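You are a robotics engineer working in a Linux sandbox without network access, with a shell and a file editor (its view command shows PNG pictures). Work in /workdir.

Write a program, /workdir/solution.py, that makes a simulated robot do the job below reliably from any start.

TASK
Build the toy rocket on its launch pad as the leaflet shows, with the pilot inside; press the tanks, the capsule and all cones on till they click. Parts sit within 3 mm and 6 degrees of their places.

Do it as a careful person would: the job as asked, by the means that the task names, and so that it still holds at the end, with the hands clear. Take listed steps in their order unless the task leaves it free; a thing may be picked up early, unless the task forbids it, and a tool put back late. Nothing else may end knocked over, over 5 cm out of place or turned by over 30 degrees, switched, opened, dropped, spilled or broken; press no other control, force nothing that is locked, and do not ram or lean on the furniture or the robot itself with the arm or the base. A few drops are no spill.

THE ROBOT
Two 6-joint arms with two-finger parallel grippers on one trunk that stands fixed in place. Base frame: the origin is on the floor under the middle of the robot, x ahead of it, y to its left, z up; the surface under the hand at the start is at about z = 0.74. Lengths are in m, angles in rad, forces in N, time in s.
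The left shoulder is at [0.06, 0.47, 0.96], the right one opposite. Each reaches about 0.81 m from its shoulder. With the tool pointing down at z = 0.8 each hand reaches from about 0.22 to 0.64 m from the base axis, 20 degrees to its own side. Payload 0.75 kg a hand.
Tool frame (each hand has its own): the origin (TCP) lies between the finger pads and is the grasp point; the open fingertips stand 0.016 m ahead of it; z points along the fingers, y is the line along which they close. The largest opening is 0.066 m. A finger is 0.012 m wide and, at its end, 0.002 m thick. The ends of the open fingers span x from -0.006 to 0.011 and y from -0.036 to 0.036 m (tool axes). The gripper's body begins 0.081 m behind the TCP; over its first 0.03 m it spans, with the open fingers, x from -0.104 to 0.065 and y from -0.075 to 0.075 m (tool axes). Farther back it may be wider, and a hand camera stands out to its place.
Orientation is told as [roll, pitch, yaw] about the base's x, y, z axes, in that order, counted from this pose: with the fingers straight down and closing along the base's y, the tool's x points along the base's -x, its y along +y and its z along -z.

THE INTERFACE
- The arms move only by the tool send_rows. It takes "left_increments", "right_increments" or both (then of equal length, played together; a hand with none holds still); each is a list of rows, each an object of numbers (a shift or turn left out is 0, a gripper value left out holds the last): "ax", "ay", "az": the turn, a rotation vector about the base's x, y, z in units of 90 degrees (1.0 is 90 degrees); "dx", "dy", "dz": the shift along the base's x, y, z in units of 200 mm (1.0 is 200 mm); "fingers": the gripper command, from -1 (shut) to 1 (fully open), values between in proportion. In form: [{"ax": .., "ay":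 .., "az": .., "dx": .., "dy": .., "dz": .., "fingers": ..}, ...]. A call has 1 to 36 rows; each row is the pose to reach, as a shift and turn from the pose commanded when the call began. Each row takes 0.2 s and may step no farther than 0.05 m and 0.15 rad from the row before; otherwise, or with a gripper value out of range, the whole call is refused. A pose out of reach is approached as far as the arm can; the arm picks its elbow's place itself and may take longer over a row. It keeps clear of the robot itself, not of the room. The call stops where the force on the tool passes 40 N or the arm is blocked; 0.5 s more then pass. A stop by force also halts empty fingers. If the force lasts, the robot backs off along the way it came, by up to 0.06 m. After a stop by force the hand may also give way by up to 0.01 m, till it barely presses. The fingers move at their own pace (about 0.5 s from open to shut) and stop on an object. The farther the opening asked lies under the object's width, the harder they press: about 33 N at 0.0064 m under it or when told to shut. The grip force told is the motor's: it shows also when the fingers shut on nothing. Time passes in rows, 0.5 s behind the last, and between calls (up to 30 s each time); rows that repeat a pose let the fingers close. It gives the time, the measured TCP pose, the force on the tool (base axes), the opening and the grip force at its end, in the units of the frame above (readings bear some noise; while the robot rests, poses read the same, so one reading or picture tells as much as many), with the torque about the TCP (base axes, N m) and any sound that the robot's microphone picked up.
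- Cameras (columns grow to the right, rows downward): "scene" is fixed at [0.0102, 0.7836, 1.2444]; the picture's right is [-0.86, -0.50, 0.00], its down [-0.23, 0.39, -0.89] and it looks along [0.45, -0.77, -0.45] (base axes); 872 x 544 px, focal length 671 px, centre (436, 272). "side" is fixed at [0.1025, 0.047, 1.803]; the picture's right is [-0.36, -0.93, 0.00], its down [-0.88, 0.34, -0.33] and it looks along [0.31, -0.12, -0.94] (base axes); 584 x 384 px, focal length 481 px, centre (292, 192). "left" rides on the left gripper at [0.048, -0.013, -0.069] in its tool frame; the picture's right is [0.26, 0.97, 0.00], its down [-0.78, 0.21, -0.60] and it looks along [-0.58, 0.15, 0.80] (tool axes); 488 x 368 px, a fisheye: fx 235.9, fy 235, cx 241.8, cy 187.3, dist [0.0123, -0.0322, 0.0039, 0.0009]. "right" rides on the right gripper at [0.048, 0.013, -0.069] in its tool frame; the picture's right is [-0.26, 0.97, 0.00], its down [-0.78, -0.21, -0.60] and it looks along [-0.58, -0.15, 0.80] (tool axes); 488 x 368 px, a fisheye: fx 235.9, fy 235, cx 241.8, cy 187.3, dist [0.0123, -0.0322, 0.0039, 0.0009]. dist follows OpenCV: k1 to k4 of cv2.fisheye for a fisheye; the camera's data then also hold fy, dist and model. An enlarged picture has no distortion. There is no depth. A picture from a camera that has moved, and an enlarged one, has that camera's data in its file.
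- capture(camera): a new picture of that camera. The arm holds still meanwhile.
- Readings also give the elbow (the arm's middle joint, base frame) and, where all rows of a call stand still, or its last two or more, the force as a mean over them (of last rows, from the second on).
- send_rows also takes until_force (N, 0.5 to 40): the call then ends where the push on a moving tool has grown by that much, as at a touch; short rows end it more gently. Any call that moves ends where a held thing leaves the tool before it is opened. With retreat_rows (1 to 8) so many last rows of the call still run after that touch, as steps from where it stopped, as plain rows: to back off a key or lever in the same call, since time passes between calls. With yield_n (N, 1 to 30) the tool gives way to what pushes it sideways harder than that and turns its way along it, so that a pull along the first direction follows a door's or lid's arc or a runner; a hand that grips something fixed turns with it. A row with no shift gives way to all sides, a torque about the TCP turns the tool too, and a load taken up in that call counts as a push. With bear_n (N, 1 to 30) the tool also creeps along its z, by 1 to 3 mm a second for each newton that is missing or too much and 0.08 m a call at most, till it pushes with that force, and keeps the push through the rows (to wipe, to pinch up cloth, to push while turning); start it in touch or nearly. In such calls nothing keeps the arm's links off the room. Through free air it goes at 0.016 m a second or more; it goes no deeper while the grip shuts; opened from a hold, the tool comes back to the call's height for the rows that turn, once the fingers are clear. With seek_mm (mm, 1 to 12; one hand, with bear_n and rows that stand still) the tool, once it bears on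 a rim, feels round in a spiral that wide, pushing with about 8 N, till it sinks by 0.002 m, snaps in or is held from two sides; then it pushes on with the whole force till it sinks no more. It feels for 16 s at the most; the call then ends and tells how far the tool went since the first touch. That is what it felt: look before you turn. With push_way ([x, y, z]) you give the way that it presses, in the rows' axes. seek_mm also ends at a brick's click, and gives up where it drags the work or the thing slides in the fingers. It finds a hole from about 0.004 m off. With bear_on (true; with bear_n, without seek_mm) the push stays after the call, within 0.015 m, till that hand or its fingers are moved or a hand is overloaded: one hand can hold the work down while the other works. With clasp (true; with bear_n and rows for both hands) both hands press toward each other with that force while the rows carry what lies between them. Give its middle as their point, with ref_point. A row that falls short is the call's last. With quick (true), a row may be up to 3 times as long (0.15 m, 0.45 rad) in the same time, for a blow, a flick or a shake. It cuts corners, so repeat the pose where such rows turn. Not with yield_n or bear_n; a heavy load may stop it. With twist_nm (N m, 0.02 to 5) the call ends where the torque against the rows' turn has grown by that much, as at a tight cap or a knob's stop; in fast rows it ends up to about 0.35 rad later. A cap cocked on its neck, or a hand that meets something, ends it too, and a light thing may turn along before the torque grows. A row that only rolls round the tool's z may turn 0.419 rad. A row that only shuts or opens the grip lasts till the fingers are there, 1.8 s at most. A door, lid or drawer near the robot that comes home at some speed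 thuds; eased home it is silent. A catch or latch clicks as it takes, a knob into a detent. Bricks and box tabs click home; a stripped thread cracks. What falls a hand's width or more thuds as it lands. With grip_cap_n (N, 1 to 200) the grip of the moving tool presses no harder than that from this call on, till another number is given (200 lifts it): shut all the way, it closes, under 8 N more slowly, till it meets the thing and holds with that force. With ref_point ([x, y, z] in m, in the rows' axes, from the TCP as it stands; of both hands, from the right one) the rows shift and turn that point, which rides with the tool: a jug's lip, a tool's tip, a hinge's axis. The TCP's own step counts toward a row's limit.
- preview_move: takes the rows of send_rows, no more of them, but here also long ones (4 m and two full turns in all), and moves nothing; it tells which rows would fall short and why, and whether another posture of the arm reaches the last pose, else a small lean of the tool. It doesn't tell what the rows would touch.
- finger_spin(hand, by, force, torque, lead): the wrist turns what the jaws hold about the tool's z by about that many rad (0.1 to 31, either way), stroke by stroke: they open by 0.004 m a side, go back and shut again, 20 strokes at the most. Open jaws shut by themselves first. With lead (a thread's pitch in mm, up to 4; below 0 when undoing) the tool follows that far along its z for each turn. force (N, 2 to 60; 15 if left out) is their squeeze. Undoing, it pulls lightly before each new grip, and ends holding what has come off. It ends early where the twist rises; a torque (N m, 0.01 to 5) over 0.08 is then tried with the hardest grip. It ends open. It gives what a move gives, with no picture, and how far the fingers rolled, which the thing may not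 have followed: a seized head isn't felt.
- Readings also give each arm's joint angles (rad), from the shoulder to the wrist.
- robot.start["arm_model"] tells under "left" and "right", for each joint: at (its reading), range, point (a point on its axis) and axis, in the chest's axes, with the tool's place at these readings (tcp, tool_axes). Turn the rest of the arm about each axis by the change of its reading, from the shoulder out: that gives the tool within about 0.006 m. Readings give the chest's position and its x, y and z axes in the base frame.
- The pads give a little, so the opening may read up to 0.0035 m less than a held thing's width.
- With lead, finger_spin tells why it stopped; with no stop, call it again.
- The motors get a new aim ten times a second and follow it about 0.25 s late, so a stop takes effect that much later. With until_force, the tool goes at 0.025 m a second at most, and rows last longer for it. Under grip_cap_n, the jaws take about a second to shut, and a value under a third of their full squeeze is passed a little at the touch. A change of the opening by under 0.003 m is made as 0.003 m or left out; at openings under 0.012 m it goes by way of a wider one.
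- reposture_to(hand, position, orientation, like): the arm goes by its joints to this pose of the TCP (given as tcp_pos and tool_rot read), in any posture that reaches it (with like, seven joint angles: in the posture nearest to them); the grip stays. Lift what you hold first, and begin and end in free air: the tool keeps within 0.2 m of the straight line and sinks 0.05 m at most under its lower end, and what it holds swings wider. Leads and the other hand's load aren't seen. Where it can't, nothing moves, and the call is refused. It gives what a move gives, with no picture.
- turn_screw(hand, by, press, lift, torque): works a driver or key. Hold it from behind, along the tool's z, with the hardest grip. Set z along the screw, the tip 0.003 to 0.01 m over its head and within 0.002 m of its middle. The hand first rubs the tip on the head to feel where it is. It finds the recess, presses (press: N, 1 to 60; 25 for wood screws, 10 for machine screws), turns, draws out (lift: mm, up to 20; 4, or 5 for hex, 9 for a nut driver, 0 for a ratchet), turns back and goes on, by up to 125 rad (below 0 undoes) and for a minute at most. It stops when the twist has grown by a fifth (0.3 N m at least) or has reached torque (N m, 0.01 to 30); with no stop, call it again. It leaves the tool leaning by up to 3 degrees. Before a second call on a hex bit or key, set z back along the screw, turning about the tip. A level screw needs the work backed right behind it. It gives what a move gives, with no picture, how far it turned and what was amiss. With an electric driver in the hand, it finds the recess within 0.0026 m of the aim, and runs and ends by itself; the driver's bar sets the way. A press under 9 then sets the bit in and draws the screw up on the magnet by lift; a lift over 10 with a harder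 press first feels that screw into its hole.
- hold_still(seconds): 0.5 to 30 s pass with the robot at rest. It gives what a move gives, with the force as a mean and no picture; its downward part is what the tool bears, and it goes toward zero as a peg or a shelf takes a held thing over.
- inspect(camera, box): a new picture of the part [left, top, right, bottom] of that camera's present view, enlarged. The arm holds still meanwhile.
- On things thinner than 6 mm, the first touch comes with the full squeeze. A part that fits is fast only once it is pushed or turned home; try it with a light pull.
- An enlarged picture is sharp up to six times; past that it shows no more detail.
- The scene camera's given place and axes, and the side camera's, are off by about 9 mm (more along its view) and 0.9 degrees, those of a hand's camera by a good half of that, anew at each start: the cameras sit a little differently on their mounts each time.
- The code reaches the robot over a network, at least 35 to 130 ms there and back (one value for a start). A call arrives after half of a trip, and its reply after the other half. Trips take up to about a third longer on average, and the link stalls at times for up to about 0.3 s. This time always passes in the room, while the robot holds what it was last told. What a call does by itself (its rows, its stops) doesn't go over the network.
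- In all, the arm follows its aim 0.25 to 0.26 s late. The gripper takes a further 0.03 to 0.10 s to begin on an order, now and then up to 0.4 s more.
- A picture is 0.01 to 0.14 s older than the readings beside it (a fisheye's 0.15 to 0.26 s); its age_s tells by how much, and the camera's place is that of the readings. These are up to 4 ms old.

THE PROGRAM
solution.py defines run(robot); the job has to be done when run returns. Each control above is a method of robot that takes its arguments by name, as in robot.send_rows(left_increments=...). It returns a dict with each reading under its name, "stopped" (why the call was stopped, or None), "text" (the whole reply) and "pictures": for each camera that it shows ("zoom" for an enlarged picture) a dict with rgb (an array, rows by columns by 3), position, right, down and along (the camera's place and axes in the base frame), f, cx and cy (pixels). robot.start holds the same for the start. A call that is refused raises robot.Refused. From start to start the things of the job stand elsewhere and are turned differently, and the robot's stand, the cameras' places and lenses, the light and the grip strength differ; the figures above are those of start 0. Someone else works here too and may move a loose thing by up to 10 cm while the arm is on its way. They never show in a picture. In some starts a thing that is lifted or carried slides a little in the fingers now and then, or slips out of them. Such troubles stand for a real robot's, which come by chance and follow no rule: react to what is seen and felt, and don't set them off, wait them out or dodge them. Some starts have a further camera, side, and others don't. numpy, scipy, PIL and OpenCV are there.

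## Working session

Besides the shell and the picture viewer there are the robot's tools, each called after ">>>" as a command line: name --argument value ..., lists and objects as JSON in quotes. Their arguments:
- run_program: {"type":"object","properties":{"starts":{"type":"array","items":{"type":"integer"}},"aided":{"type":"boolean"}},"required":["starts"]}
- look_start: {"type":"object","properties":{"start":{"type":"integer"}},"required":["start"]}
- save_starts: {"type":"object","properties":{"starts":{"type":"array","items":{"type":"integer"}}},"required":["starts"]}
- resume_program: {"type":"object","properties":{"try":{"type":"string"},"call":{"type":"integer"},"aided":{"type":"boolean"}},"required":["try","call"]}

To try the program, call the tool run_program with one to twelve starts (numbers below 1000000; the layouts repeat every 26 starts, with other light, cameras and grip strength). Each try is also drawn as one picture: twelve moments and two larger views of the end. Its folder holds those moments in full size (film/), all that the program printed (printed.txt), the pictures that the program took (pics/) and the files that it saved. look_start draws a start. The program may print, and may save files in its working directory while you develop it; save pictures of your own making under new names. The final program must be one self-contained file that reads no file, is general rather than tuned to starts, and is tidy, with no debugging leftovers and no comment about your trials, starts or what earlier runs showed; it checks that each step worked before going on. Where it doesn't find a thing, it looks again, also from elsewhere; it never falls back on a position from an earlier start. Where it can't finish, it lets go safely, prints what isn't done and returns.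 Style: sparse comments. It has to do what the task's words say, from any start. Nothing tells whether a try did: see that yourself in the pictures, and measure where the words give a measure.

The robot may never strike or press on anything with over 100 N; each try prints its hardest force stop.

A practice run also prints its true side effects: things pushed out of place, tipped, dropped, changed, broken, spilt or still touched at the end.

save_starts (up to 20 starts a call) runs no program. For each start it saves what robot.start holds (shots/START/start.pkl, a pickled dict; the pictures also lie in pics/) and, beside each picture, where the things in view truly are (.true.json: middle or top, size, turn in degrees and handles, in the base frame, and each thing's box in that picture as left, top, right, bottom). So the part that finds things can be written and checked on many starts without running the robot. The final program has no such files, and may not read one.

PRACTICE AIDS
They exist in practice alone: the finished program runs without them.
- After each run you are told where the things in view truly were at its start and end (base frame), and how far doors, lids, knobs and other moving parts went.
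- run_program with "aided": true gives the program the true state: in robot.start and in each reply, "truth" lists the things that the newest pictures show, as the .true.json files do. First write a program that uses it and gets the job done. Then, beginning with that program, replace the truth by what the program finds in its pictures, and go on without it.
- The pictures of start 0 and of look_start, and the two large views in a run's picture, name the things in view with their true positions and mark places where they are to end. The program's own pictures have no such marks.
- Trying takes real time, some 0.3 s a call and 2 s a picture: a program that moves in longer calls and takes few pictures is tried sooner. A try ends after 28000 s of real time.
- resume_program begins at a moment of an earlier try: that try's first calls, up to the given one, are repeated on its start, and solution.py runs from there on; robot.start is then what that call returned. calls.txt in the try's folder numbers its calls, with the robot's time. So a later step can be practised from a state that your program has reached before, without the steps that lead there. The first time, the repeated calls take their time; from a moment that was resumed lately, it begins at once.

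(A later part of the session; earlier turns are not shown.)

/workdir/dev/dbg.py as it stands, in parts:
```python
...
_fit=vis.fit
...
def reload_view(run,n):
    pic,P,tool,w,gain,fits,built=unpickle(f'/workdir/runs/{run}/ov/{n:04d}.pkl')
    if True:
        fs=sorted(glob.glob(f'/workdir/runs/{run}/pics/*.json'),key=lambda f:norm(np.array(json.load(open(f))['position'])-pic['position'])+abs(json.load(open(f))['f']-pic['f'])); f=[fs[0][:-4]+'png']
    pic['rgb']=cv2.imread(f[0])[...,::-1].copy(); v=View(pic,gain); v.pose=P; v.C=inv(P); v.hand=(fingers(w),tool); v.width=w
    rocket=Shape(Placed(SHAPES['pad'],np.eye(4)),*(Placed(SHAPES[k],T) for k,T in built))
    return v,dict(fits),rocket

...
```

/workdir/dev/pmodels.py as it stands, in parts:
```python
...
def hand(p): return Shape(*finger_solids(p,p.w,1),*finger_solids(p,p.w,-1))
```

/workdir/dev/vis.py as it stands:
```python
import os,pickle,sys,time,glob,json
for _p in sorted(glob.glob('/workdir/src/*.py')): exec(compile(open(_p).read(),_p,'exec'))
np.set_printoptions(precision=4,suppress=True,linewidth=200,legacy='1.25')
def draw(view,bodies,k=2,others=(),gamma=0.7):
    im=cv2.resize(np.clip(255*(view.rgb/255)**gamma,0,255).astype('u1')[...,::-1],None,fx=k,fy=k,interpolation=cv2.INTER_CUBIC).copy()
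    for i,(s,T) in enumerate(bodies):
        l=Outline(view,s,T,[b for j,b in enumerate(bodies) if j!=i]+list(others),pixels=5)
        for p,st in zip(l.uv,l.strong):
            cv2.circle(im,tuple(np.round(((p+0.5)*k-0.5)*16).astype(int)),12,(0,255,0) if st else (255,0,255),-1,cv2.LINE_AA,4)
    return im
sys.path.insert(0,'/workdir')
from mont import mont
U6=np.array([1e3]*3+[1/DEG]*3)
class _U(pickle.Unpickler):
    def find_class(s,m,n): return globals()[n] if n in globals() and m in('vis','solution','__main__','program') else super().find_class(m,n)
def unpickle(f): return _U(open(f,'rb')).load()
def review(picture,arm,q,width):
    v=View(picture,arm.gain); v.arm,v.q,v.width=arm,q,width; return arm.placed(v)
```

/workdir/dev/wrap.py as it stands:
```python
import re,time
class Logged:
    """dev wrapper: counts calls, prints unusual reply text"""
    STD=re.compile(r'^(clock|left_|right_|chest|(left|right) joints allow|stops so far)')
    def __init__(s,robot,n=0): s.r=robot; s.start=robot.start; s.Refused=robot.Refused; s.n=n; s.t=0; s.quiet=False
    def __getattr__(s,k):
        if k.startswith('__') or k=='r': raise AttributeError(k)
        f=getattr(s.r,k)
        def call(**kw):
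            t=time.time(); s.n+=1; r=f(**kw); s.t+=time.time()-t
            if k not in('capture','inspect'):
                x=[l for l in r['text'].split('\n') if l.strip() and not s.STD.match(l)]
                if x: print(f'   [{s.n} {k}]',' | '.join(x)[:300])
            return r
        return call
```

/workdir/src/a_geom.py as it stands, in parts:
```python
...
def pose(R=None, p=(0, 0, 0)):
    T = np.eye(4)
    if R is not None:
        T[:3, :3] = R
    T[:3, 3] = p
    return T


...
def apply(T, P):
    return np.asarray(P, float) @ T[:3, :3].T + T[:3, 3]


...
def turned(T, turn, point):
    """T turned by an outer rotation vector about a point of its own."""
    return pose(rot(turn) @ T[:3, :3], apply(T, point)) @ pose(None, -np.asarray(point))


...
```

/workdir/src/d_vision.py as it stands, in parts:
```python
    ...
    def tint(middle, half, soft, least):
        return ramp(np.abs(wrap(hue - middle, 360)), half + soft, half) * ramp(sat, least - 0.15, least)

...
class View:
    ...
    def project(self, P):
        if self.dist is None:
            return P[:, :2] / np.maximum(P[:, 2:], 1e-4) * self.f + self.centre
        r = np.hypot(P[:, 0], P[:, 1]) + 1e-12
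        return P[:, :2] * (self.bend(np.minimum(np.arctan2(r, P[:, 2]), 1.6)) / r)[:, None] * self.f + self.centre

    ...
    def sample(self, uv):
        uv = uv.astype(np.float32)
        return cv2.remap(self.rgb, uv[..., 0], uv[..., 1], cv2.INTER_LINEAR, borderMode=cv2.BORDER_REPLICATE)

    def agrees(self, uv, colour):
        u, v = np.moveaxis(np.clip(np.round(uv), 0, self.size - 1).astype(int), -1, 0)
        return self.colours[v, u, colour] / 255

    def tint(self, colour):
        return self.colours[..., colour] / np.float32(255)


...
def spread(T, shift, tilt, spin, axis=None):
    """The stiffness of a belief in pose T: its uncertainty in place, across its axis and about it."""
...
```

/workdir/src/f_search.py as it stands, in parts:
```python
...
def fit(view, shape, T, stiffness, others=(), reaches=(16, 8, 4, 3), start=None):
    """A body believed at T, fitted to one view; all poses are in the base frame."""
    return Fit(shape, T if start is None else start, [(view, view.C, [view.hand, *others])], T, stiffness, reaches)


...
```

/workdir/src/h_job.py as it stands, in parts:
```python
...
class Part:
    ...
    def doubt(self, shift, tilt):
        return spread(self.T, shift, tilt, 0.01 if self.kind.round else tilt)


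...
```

View /workdir/v/a.png

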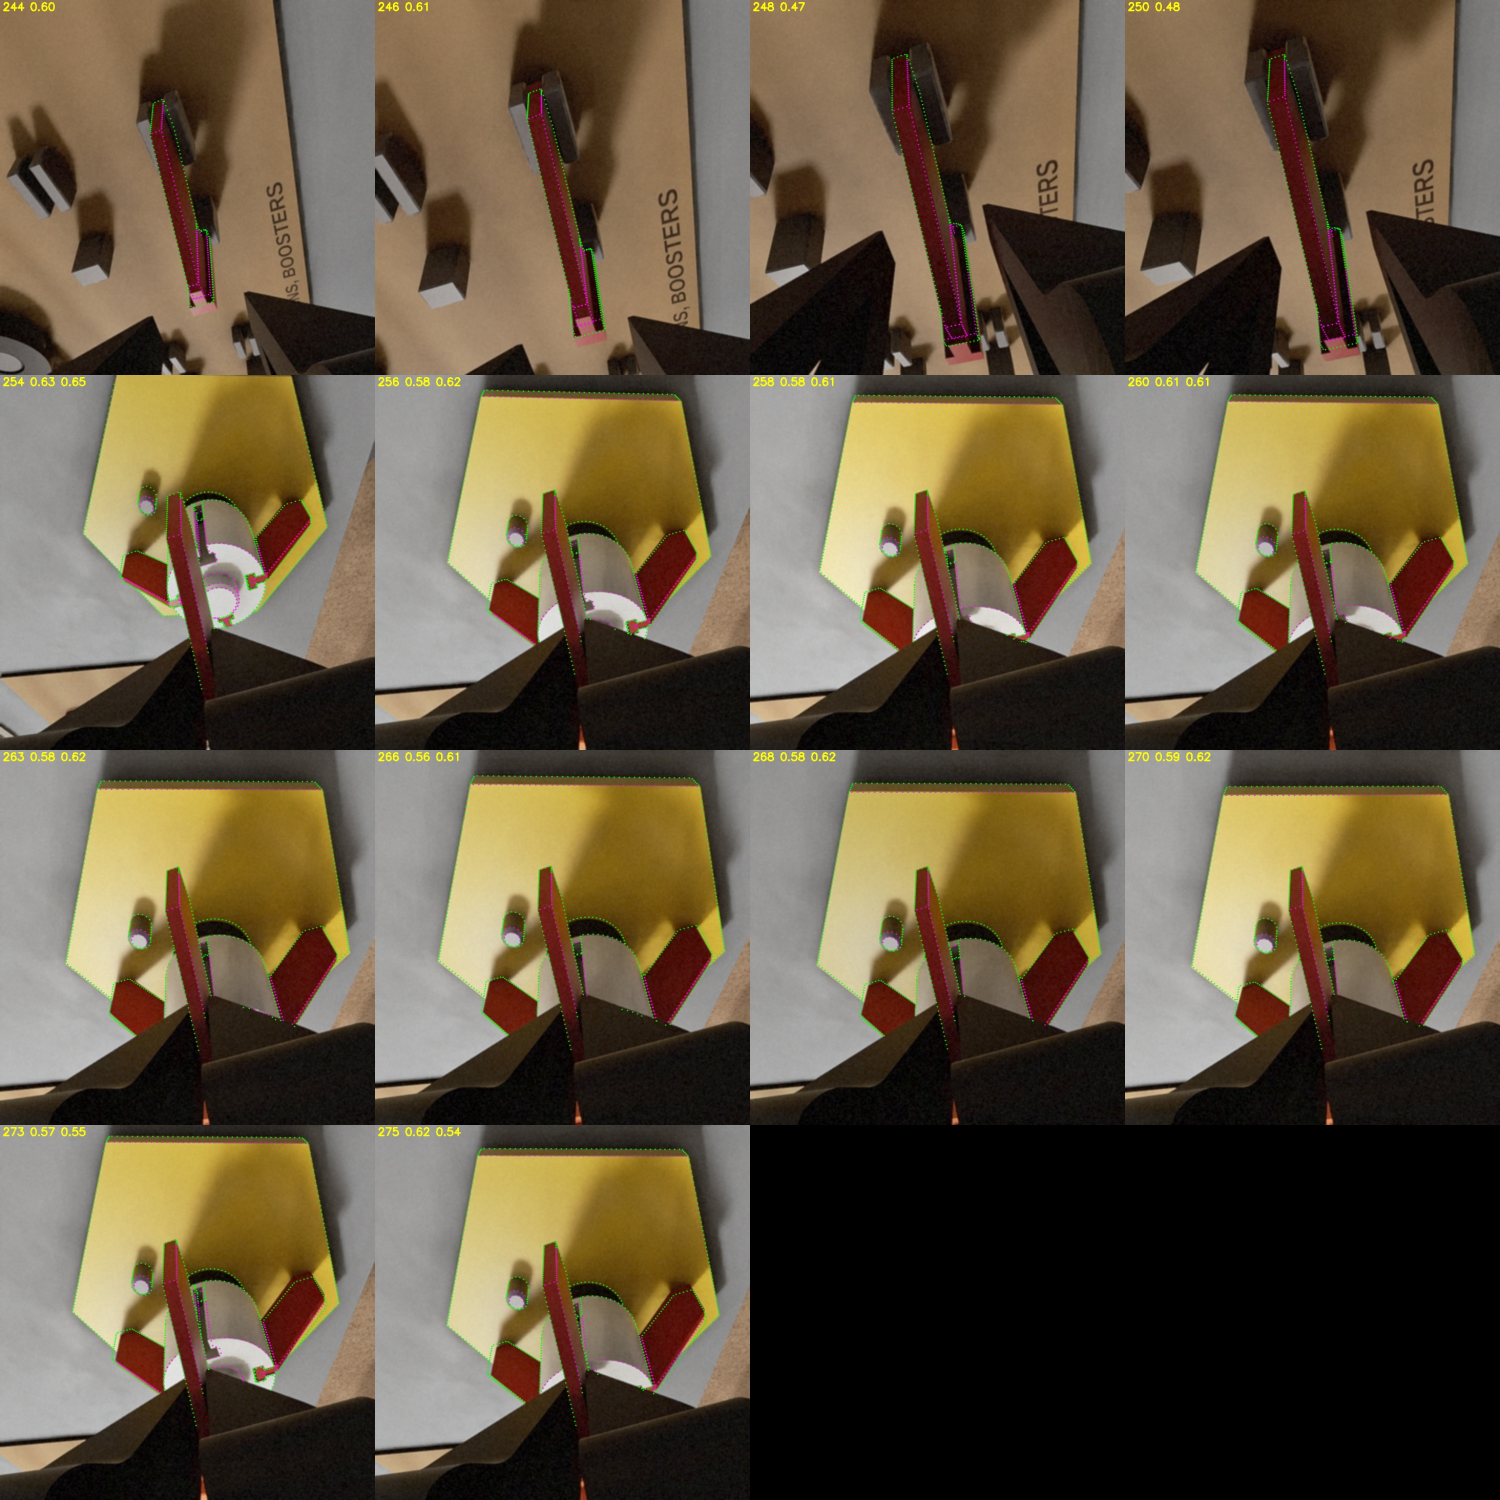

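View /workdir/v/b.png

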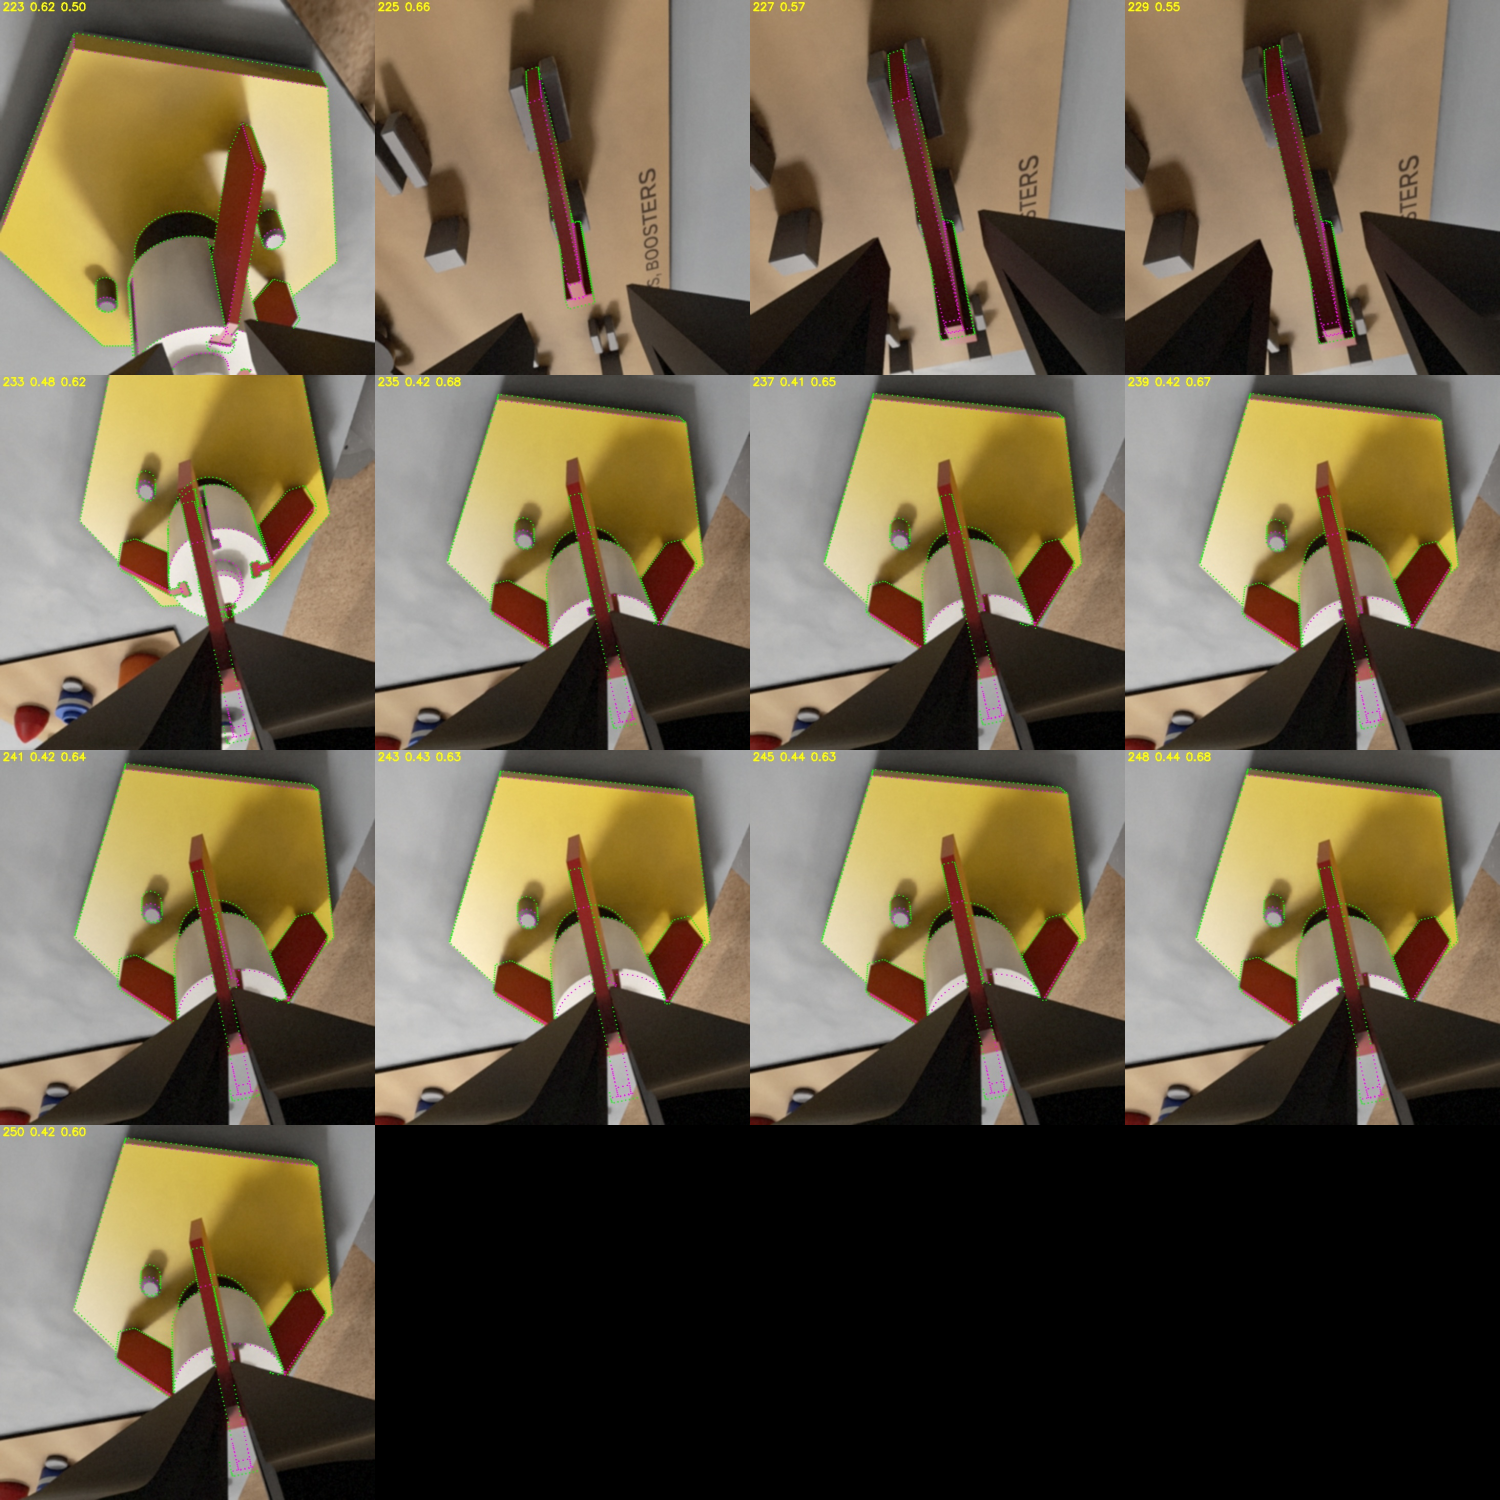

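```bash
cd /workdir && sed -n 1,60p src/b_shapes.py && cat > dev/t_fin.py <<'EOF'
from dbg import *
import itertools
run,n=sys.argv[1],int(sys.argv[2])
v,f,rocket=reload_view(run,n); T=f['fin']; others=[(rocket,f['rocket'])] if 'rocket' in f else []
S=SHAPES['fin']; t=time.time(); res=[]
for dx,dz,a in itertools.product((-8,-4,0,4,8),(-12,-8,-4,0,4,8),(-10,0,10)):
    G=T@pose(None,np.array([dx,0,dz])*MM); G=turned(G,G[:3,1]*a*DEG,np.array([17,0,43])*MM)
    r=vis._fit(v,S,G,spread(G,0.004,0.1,0.1),others,(12,6,3)) if hasattr(vis,'_fit') else fit(v,S,G,spread(G,0.004,0.1,0.1),others,(12,6,3))
    res.append(r)
print(time.time()-t,len(res)); res.sort(key=lambda r:-r.score)
P=pose(None,np.array([17,0,43])*MM)
for r in res[:14]+res[20::12]: print(f'{r.score:.3f}',(gap(inv(T@P)@r.T@P,np.eye(4))*U6).round(1))
ims=[draw(v,[(S,v.C@X)],k=1.5,others=[(v.hand[0],v.C@v.hand[1])]) for X in (T,res[0].T)]
cv2.imwrite('/workdir/v/'+sys.argv[3]+'.png',np.hstack(ims))
EOF
cd dev; python t_fin.py 027_start9 235 a; python t_fin.py 027_start0 256 b; python t_fin.py 027_start0 250 c
```

```text
# ---------------------------------------------------------------- solids (given in mm)

NOTHING, YELLOW, ORANGE, RED, BLUE, GREEN, WHITE, GREY, BLACK, WOOD, FINGER = range(11)


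def along_lines(A, B, step):
    """Evenly spaced points on the lines from A to B, with their directions."""
    if not len(A):
        return np.zeros((0, 3)), np.zeros((0, 3))
    n = np.maximum(1, np.round(np.linalg.norm(B - A, axis=1) / step)).astype(int)
    i = np.repeat(np.arange(len(A)), n)
    s = (np.arange(n.sum()) - np.repeat(np.cumsum(n) - n, n) + 0.5) / n[i]
    return A[i] + (B - A)[i] * s[:, None], unit(B - A)[i]


class Lathe:
    """A turned solid. Each (r, z, colour) starts a band; the outline runs up the outside."""

    def __init__(self, outline, at=(0, 0)):
        self.at = np.array([at[0], at[1], 0]) * MM
        rz = np.array([p[:2] for p in outline], float) * MM
        self.a, self.b = rz[:-1], rz[1:]
        self.colour = np.array([p[2] for p in outline[:-1]])
        d = unit(self.b - self.a)
        self.normal = np.c_[d[:, 1], -d[:, 0]]
        sharp = ((d[:-1] * d[1:]).sum(1) < np.cos(12 * DEG)) | (self.colour[:-1] != self.colour[1:])
        self.rings = [(k, *rz[k], crease) for k, crease in enumerate([True, *sharp, True]) if rz[k, 0] > 0.3 * MM]
        self.corners = np.array([[r * np.cos(a), r * np.sin(a), z] for r, z in rz
                                 for a in np.arange(12) * np.pi / 6]) + self.at

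    def cast(self, eye, rays):
        o = eye - self.at
        (r0, z0), (r1, z1) = self.a.T, self.b.T
        dx, dy, dz = rays.T[:, :, None]
        flat = np.abs(z1 - z0) < 1e-7
        k = (r1 - r0) / np.where(flat, 1, z1 - z0)
        ro = r0 + k * (o[2] - z0)
        A = dx * dx + dy * dy - (k * dz) ** 2
        B = o[0] * dx + o[1] * dy - ro * k * dz
        C = o[0] ** 2 + o[1] ** 2 - ro ** 2
        with np.errstate(all="ignore"):
            t = (-B - np.sign(z1 - z0) * np.sqrt(B * B - A * C)) / A
            z = o[2] + t * dz
            good = (z - z0) * (z - z1) <= 0
            t = np.where(flat, (z0 - o[2]) / dz, t)
            r = np.hypot(o[0] + t * dx, o[1] + t * dy)
            good = np.where(flat, (r - r0) * (r - r1) <= 0, good) & (t > 0)
        t = np.where(good, t, np.inf)
        return t.min(1), self.colour[t.argmin(1)]

    def edges(self, eye, step):
        o = eye - self.at
        P, D = [], []
        for k, r, z, crease in self.rings:
            n = max(8, int(round(2 * np.pi * r / step)))
            a = (np.arange(n) + 0.5) * 2 * np.pi / n
            if not crease:
                facing = np.c_[o[0] * np.cos(a) + o[1] * np.sin(a) - r, np.full(n, o[2] - z)] @ self.normal[k - 1:k + 1].T
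                a = a[facing.prod(1) < 0]
1.4934146404266357 90
0.600 [  7.7  -0.7 -14.   -4.1   4.5   4.5]
0.557 [  8.5  -0.7 -13.5  -3.9   7.3   4.6]
0.536 [  5.9  -0.7 -13.   -4.1  -0.2   4.4]
0.520 [  9.   -0.7 -10.1  -3.6   4.7   4.1]
0.496 [ 7.3 -0.  -6.2 -0.1 10.   0.1]
0.493 [ 7.4 -0.1 -9.9 -0.4 12.   0.6]
0.478 [ 6.1 -0.1 -7.1 -0.6  9.1  0.6]
0.476 [ 7.6 -0.  -5.9 -0.3 10.3  0.2]
0.473 [ 4.6  0.3 -8.4  0.6  7.  -1.4]
0.468 [ 5.7 -0.  -7.9 -0.4  5.2  0.4]
0.450 [ 7.9 -0.2 -9.4 -0.9 12.4  1.1]
0.448 [ 4.4  0.  -4.8 -0.1  6.7 -0. ]
0.447 [ 1.7 -0.  -2.8 -0.2 -0.7  0.2]
0.447 [  3.   -0.8 -10.8  -4.1  -8.6   4.2]
0.433 [ 5.7 -0.6 -9.  -4.1 -6.7  3.7]
0.407 [ 1.6 -0.   1.8  0.1  5.3 -0. ]
0.399 [-2.2 -0.1 -2.8 -0.4 -8.2  0.5]
0.382 [-4.   0.3  3.1  1.2  8.9 -1.4]
0.370 [-4.2 -0.1  5.2 -0.1 -1.7  0.4]
0.342 [ 3.7 -0.8 -0.8 -3.4 -9.3  3.8]
1.6574337482452393 90
0.588 [ 0.4 -0.2  0.8  0.1  0.3 -0.1]
0.581 [ 0.9 -0.3  1.8  0.3  0.4 -0.2]
0.580 [ 0.6 -0.2  1.2  0.2  0.3 -0.1]
0.580 [ 0.5 -0.2  1.   0.1  0.3 -0.1]
0.577 [ 1.3 -0.2  0.6  0.3  1.9 -0.1]
0.575 [-0.  0. -0. -0.  0.  0.]
0.573 [ 1.  -0.2  0.4  0.3  1.6  0. ]
0.573 [ 0.5  0.  -0.8  0.1  1.3  0.1]
0.572 [ 1.4 -0.3  1.3  0.4  1.7 -0.1]
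0.571 [ 0.1 -0.   0.2  0.   0.1 -0. ]
0.570 [ 1.9 -0.5  2.2  0.5  1.9 -0.2]
0.570 [-0.4  0.2 -0.8 -0.1 -0.2  0.1]
0.570 [ 0.6 -0.3  1.9  0.2 -0.2 -0.2]
0.569 [ 0.7 -0.  -0.4  0.2  1.6  0.1]
0.537 [-1.4  0.1  0.8 -0.3 -3.  -0.4]
0.484 [-1.8  1.1 -6.7 -0.7  1.1  1.1]
0.410 [-3.1 -0.4  5.9  0.9  8.3  1.6]
0.379 [-4.4  1.6 -7.7 -2.  -7.  -0.2]
0.329 [ 4.7 -0.2 -4.  -0.  -1.1 -0.3]
0.284 [ 7.3 -0.2 -6.6 -0.9 -8.1 -1.4]
1.3377795219421387 90
0.550 [ 0.7 -0.5  4.1  0.2 -3.3 -1.3]
0.546 [ 0.8 -0.5  4.1  0.2 -3.2 -1.3]
0.538 [ 0.9 -0.5  4.3  0.2 -3.9 -1.5]
0.535 [ 0.4 -0.4  3.9  0.1 -2.5 -1.1]
0.528 [ 0.2 -0.3  3.6  0.6 -0.9 -1. ]
0.515 [-0.6 -0.1  3.2  0.8 -0.9 -1. ]
0.499 [ 0.2 -0.1  1.3  0.4  0.5 -0.3]
0.495 [-1.3 -0.   2.8  0.7 -0.4 -0.8]
0.495 [ 0.2 -0.2  1.7  0.  -3.  -0.8]
0.480 [ 0.9 -0.7  6.4  0.5 -4.1 -1.9]
0.476 [ 1.1 -0.2  1.5  1.1  3.8 -0.1]
0.476 [-0.3  0.1 -0.4  0.6  1.6  0.2]
0.468 [-4.6  0.7  0.4 -0.1  3.6  0.8]
0.463 [ 1.8 -0.7  5.4  1.8  2.7 -1.3]
0.453 [ 1.8 -0.9  7.6  1.7  0.5 -1.9]
0.418 [-4.7  1.1 -4.4  0.2 10.5  3.2]
0.397 [ 5.4  0.2  1.1  5.2 -2.5 -6.9]
0.377 [  5.4   0.5 -10.7   0.9  10.5   2.5]
0.356 [-10.3   1.2 -12.8   1.6  -1.6  -1. ]
0.317 [11.1 -0.6 -8.4  1.   3.1  1.1]
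```

```bash
cd /workdir && sed -n 1,36p src/f_search.py && cat > dev/t_climb.py <<'EOF'
from dbg import *
import itertools,collections
fit0=dbg_fit=vis.fit.__globals__['_fit']
def climb(view,shape,found,doubt,others,gain=0.015):
    for _ in range(4):
        starts=[found.T@pose(None,0.004*d) for d in np.r_[np.eye(3),-np.eye(3)]]
        best=max((fit0(view,shape,T,doubt(T),others,(12,6,3)) for T in starts),key=lambda f:f.score)
        if best.score<found.score+gain: break
        found=best
    return found
kinds=sys.argv[2].split(',')
for d in sorted(glob.glob(f'/workdir/runs/{sys.argv[1]}*')):
    run=os.path.basename(d); cnt=collections.Counter(); t=time.time()
    for p in sorted(glob.glob(d+'/ov/*.pkl')):
        n=int(p[-8:-4]); rec=unpickle(p); fits=dict(rec[5]); k=[k for k in fits if k in kinds]
        if not k or n<40 or n>330 and kinds==['fin']: continue
        k=k[0]
        if 'rocket' in fits and cnt['last']==1: continue
        cnt['last']=int('rocket' in fits)
        v,f,rocket=reload_view(run,n); T=f[k]; others=[(rocket,f['rocket'])] if 'rocket' in f else []
        S=SHAPES[k]; a=fit0(v,S,T,spread(T,0.001,0.02,0.02),others,(3,3))
        b=climb(v,S,a,lambda T:spread(T,0.004,0.05,0.05 if not KINDS[k].round else 0.01),others); cnt['n']+=1
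        P=pose(None,KINDS[k].grip)
        if b is not a: print(run[4:],n,k,'held' if others else 'rest',f'{a.score:.2f} {b.score:.2f}',(gap(inv(T@P)@b.T@P,np.eye(4))*U6).round(1))
    print(run,cnt['n'],round(time.time()-t))
EOF
cd dev; timeout 550 python t_climb.py 027 fin
```

```text
# ---------------------------------------------------------------- finding things

def corners(shape, T):
    return apply(T, shape.corners)


def balance(view):
    """The gain that makes the grey table in this view neutral and of a usual brightness."""
    rgb = view.rgb[:view.size[1] // 2].reshape(-1, 3) + 1
    tone = rgb.mean(1)
    rgb = rgb[(tone > 0.6 * np.percentile(tone, 80)) & (np.ptp(rgb, axis=1) < 0.3 * tone) & (tone < 245)]
    return 140 / np.median(rgb, 0) if len(rgb) > 500 else 1.0


def on_plane(view, uv, z):
    """Where the rays of these pixels meet the level z."""
    rays = view.rays(np.atleast_2d(uv)) @ view.pose[:3, :3].T
    return view.pose[:3, 3] + rays * ((z - view.pose[2, 3]) / np.minimum(rays[:, 2], -0.05))[:, None]


def fit(view, shape, T, stiffness, others=(), reaches=(16, 8, 4, 3), start=None):
    """A body believed at T, fitted to one view; all poses are in the base frame."""
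    return Fit(shape, T if start is None else start, [(view, view.C, [view.hand, *others])], T, stiffness, reaches)


def locate(view, shape, T, reach, stiffness, others=(), tries=2):
    """Like fit, for a body that may lie as much as reach (m) off T."""
    seen = view.C @ T
    hidden = [(s, view.C @ P) for s, P in (view.hand, *others)]
    starts = [view.pose @ pose(R) @ seen for R in best_shifts(view, shape, seen, hidden, reach / norm(seen[:3, 3]), tries)]
    fits = [fit(view, shape, pose(T[:3, :3], S[:3, 3]), stiffness, others, start=S) for S in starts]
    return max(fits or [fit(view, shape, T, stiffness, others)], key=lambda f: f.score)


start0 114 fin held 0.56 0.59 [ 1.  -0.4  2.1  0.2  0.4 -0.1]
start0 146 fin held 0.66 0.68 [-0.   0.  -0.1 -0.   0.1 -0. ]
start0 217 fin held 0.67 0.69 [ 0.   0.  -0.1  0.   0.2  0. ]
start0 244 fin rest 0.60 0.63 [ 3.1 -1.8  7.7  0.7  1.4 -0.1]
start0 248 fin rest 0.46 0.56 [ 2.4 -1.   6.3  0.8  1.5 -1. ]
start0 250 fin rest 0.48 0.53 [ 0.2 -0.3  3.7  0.6 -0.8 -1. ]
027_start0 16 3
start10 193 fin rest 0.50 0.53 [ 2.1 -0.5  3.7  0.5  0.7 -0.9]
start10 235 fin held 0.68 0.71 [ 2.3 -0.6  2.6  0.5  1.4 -0.1]
027_start10 15 3
start12 224 fin held 0.77 0.81 [ 2.2 -0.6  2.6  0.4  1.3 -0.4]
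start12 244 fin rest 0.58 0.60 [-2.   0.7 -5.9 -0.4 -0.2  0.9]
start12 248 fin rest 0.47 0.50 [ 1.5 -0.7  4.1  0.5 -0.2 -0.7]
start12 252 fin held 0.62 0.71 [ 2.3 -0.8  3.8  0.5  1.2 -0.4]
027_start12 16 3
start2 220 fin rest 0.64 0.65 [-0.8 -0.   2.3 -0.2 -3.2 -0.4]
start2 227 fin held 0.76 0.78 [-0.1  0.  -0.1 -0.  -0.2 -0. ]
027_start2 12 2
start24 118 fin held 0.68 0.70 [ 0.1 -0.   0.2  0.   0.1  0. ]
start24 231 fin rest 0.65 0.68 [ 0.9 -0.2  4.4  0.1 -0.6 -0.5]
027_start24 14 2
start3 110 fin rest 0.75 0.78 [ 0.7 -0.1  4.3  0.1 -1.2 -0.1]
start3 112 fin rest 0.63 0.65 [ 0.5 -0.2  3.8  0.  -1.5 -0.5]
start3 114 fin rest 0.57 0.60 [ 0.8 -0.2  2.6  0.1 -1.2 -0.5]
start3 116 fin rest 0.50 0.55 [ 1.9 -0.5  4.8  0.3 -1.1 -1. ]
start3 120 fin held 0.52 0.59 [ 1.9 -0.7  4.8  0.4 -1.1 -0.6]
start3 203 fin rest 0.65 0.66 [-0.  -0.2  4.3  0.  -1.8 -0.5]
027_start3 17 3
027_start4 16 2
start5 116 fin held 0.56 0.58 [-0.4  0.2 -0.7 -0.  -0.2 -0.2]
start5 206 fin held 0.66 0.68 [ 0.1 -0.   0.1 -0.   0.1 -0. ]
027_start5 15 3
start7 136 fin rest 0.62 0.64 [ 1.9 -0.7  4.3  0.3 -0.  -0.4]
start7 207 fin rest 0.60 0.61 [-0.  0. -0.  0. -0. -0.]
start7 232 fin rest 0.60 0.62 [ 2.8 -1.   6.5  0.4  1.  -0.3]
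start7 234 fin rest 0.53 0.61 [ 4.1 -1.5  6.3  1.   1.8 -0.8]
027_start7 16 3
start9 233 fin held 0.47 0.55 [-5.8 -0.1  4.8 -0.2 -2.5  0.4]
027_start9 13 2
```

```bash
cd /workdir/dev && cat > t_pink.py <<'EOF'
from dbg import *
ims=[]
for d in sorted(glob.glob('/workdir/runs/027_*')):
    run=os.path.basename(d); c=0
    for p in sorted(glob.glob(d+'/ov/*.pkl')):
        n=int(p[-8:-4]); 
        if n<90: continue
        rec=unpickle(p); fits=dict(rec[5])
        if list(fits)==['fin']:
            c+=1
            if c not in(2,8): continue
            v,f,_=reload_view(run,n); T=f['fin']
            uv=v.project(apply(v.C@T,np.array([[2,0,62],[7,0,62]])*MM)); px=v.sample(uv[None])[0]
            hsv=cv2.cvtColor(px[None].astype('f4'),cv2.COLOR_RGB2HSV)[0]
            print(run,n,px.round(),hsv[:,0].round(),((px.max(1)-px.min(1))/(px.max(1)+10)).round(2),v.agrees(uv,RED).round(2), 'z',round(T[2,3]*1e3,1))
            u,w=uv[0].astype(int); im=np.pad(np.dstack([v.rgb,255*v.tint(RED)]),((60,60),(60,60),(0,0)))[w:w+120,u:u+120]
            ims.append(np.vstack([im[...,2::-1],im[...,[3,3,3]]]))
cv2.imwrite('/workdir/v/a.png',np.vstack([np.hstack(ims[:10]),np.hstack(ims[10:20])]).clip(0,255).astype('u1'))
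EOF
python t_pink.py | tr -d '\n' | sed 's/027_/\n/g'
```

```text
start0 108 [[130.  50.  43.] [137.  56.  51.]] [5. 4.] [0.62 0.59] [1. 1.] z 747.6
start0 212 [[140.  66.  59.] [143.  70.  65.]] [5. 4.] [0.54 0.51] [1. 1.] z 749.9
start10 110 [[181. 120. 117.] [184. 129. 126.]] [3. 3.] [0.34 0.3 ] [0. 0.] z 745.5
start10 224 [[203. 141. 137.] [204. 143. 140.]] [3. 3.] [0.31 0.3 ] [0. 0.] z 745.5
start12 120 [[155. 105. 102.] [ 99.  41.  39.]] [3. 2.] [0.32 0.55] [0. 1.] z 740.9
start12 217 [[169. 134. 131.] [ 92.  57.  54.]] [5. 5.] [0.21 0.37] [0.   0.78] z 741.6
start2 113 [[167. 120. 111.] [ 99.  65.  61.]] [10.  7.] [0.32 0.35] [0. 0.] z 742.5
start2 250 [[202. 188. 186.] [ 29.   8.   7.]] [7. 4.] [0.07 0.57] [0. 1.] z 744.4
start24 112 [[175. 124. 119.] [ 81.  47.  45.]] [5. 4.] [0.3  0.39] [0.   0.38] z 744.4
start24 229 [[164. 108. 103.] [166. 112. 108.]] [5. 5.] [0.35 0.33] [0.01 0.  ] z 746.6
start3 112 [[209. 162. 160.] [ 57.   9.   8.]] [3. 2.] [0.23 0.74] [0. 1.] z 742.7
start3 150 [[152.  86.  83.] [151.  90.  86.]] [3. 3.] [0.43 0.4 ] [0.51 0.36] z 745.9
start4 101 [[184. 104.  93.] [180. 102.  92.]] [7. 6.] [0.47 0.46] [0.77 0.76] z 745.1
start4 195 [[193. 123. 109.] [192. 122. 109.]] [10.  9.] [0.41 0.41] [0.43 0.4 ] z 746.0
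start5 110 [[119.  71.  66.] [119.  72.  66.]] [6. 6.] [0.41 0.41] [0.42 0.42] z 745.9
start5 199 [[143.  84.  79.] [145.  88.  83.]] [5. 4.] [0.42 0.4 ] [0.44 0.3 ] z 746.2
start7 113 [[150.  78.  75.] [150.  78.  74.]] [3. 3.] [0.47 0.47] [0.81 0.83] z 747.0
start7 205 [[193. 145. 142.] [193. 146. 143.]] [3. 4.] [0.25 0.24] [0. 0.] z 746.9
start9 113 [[197. 131. 124.] [199. 131. 121.]] [6. 7.] [0.35 0.37] [0.04 0.17] z 746.1
start9 227 [[179. 120. 112.] [ 78.  43.  41.]] [7. 4.] [0.36 0.43] [0.05 0.48] z 744.5
```

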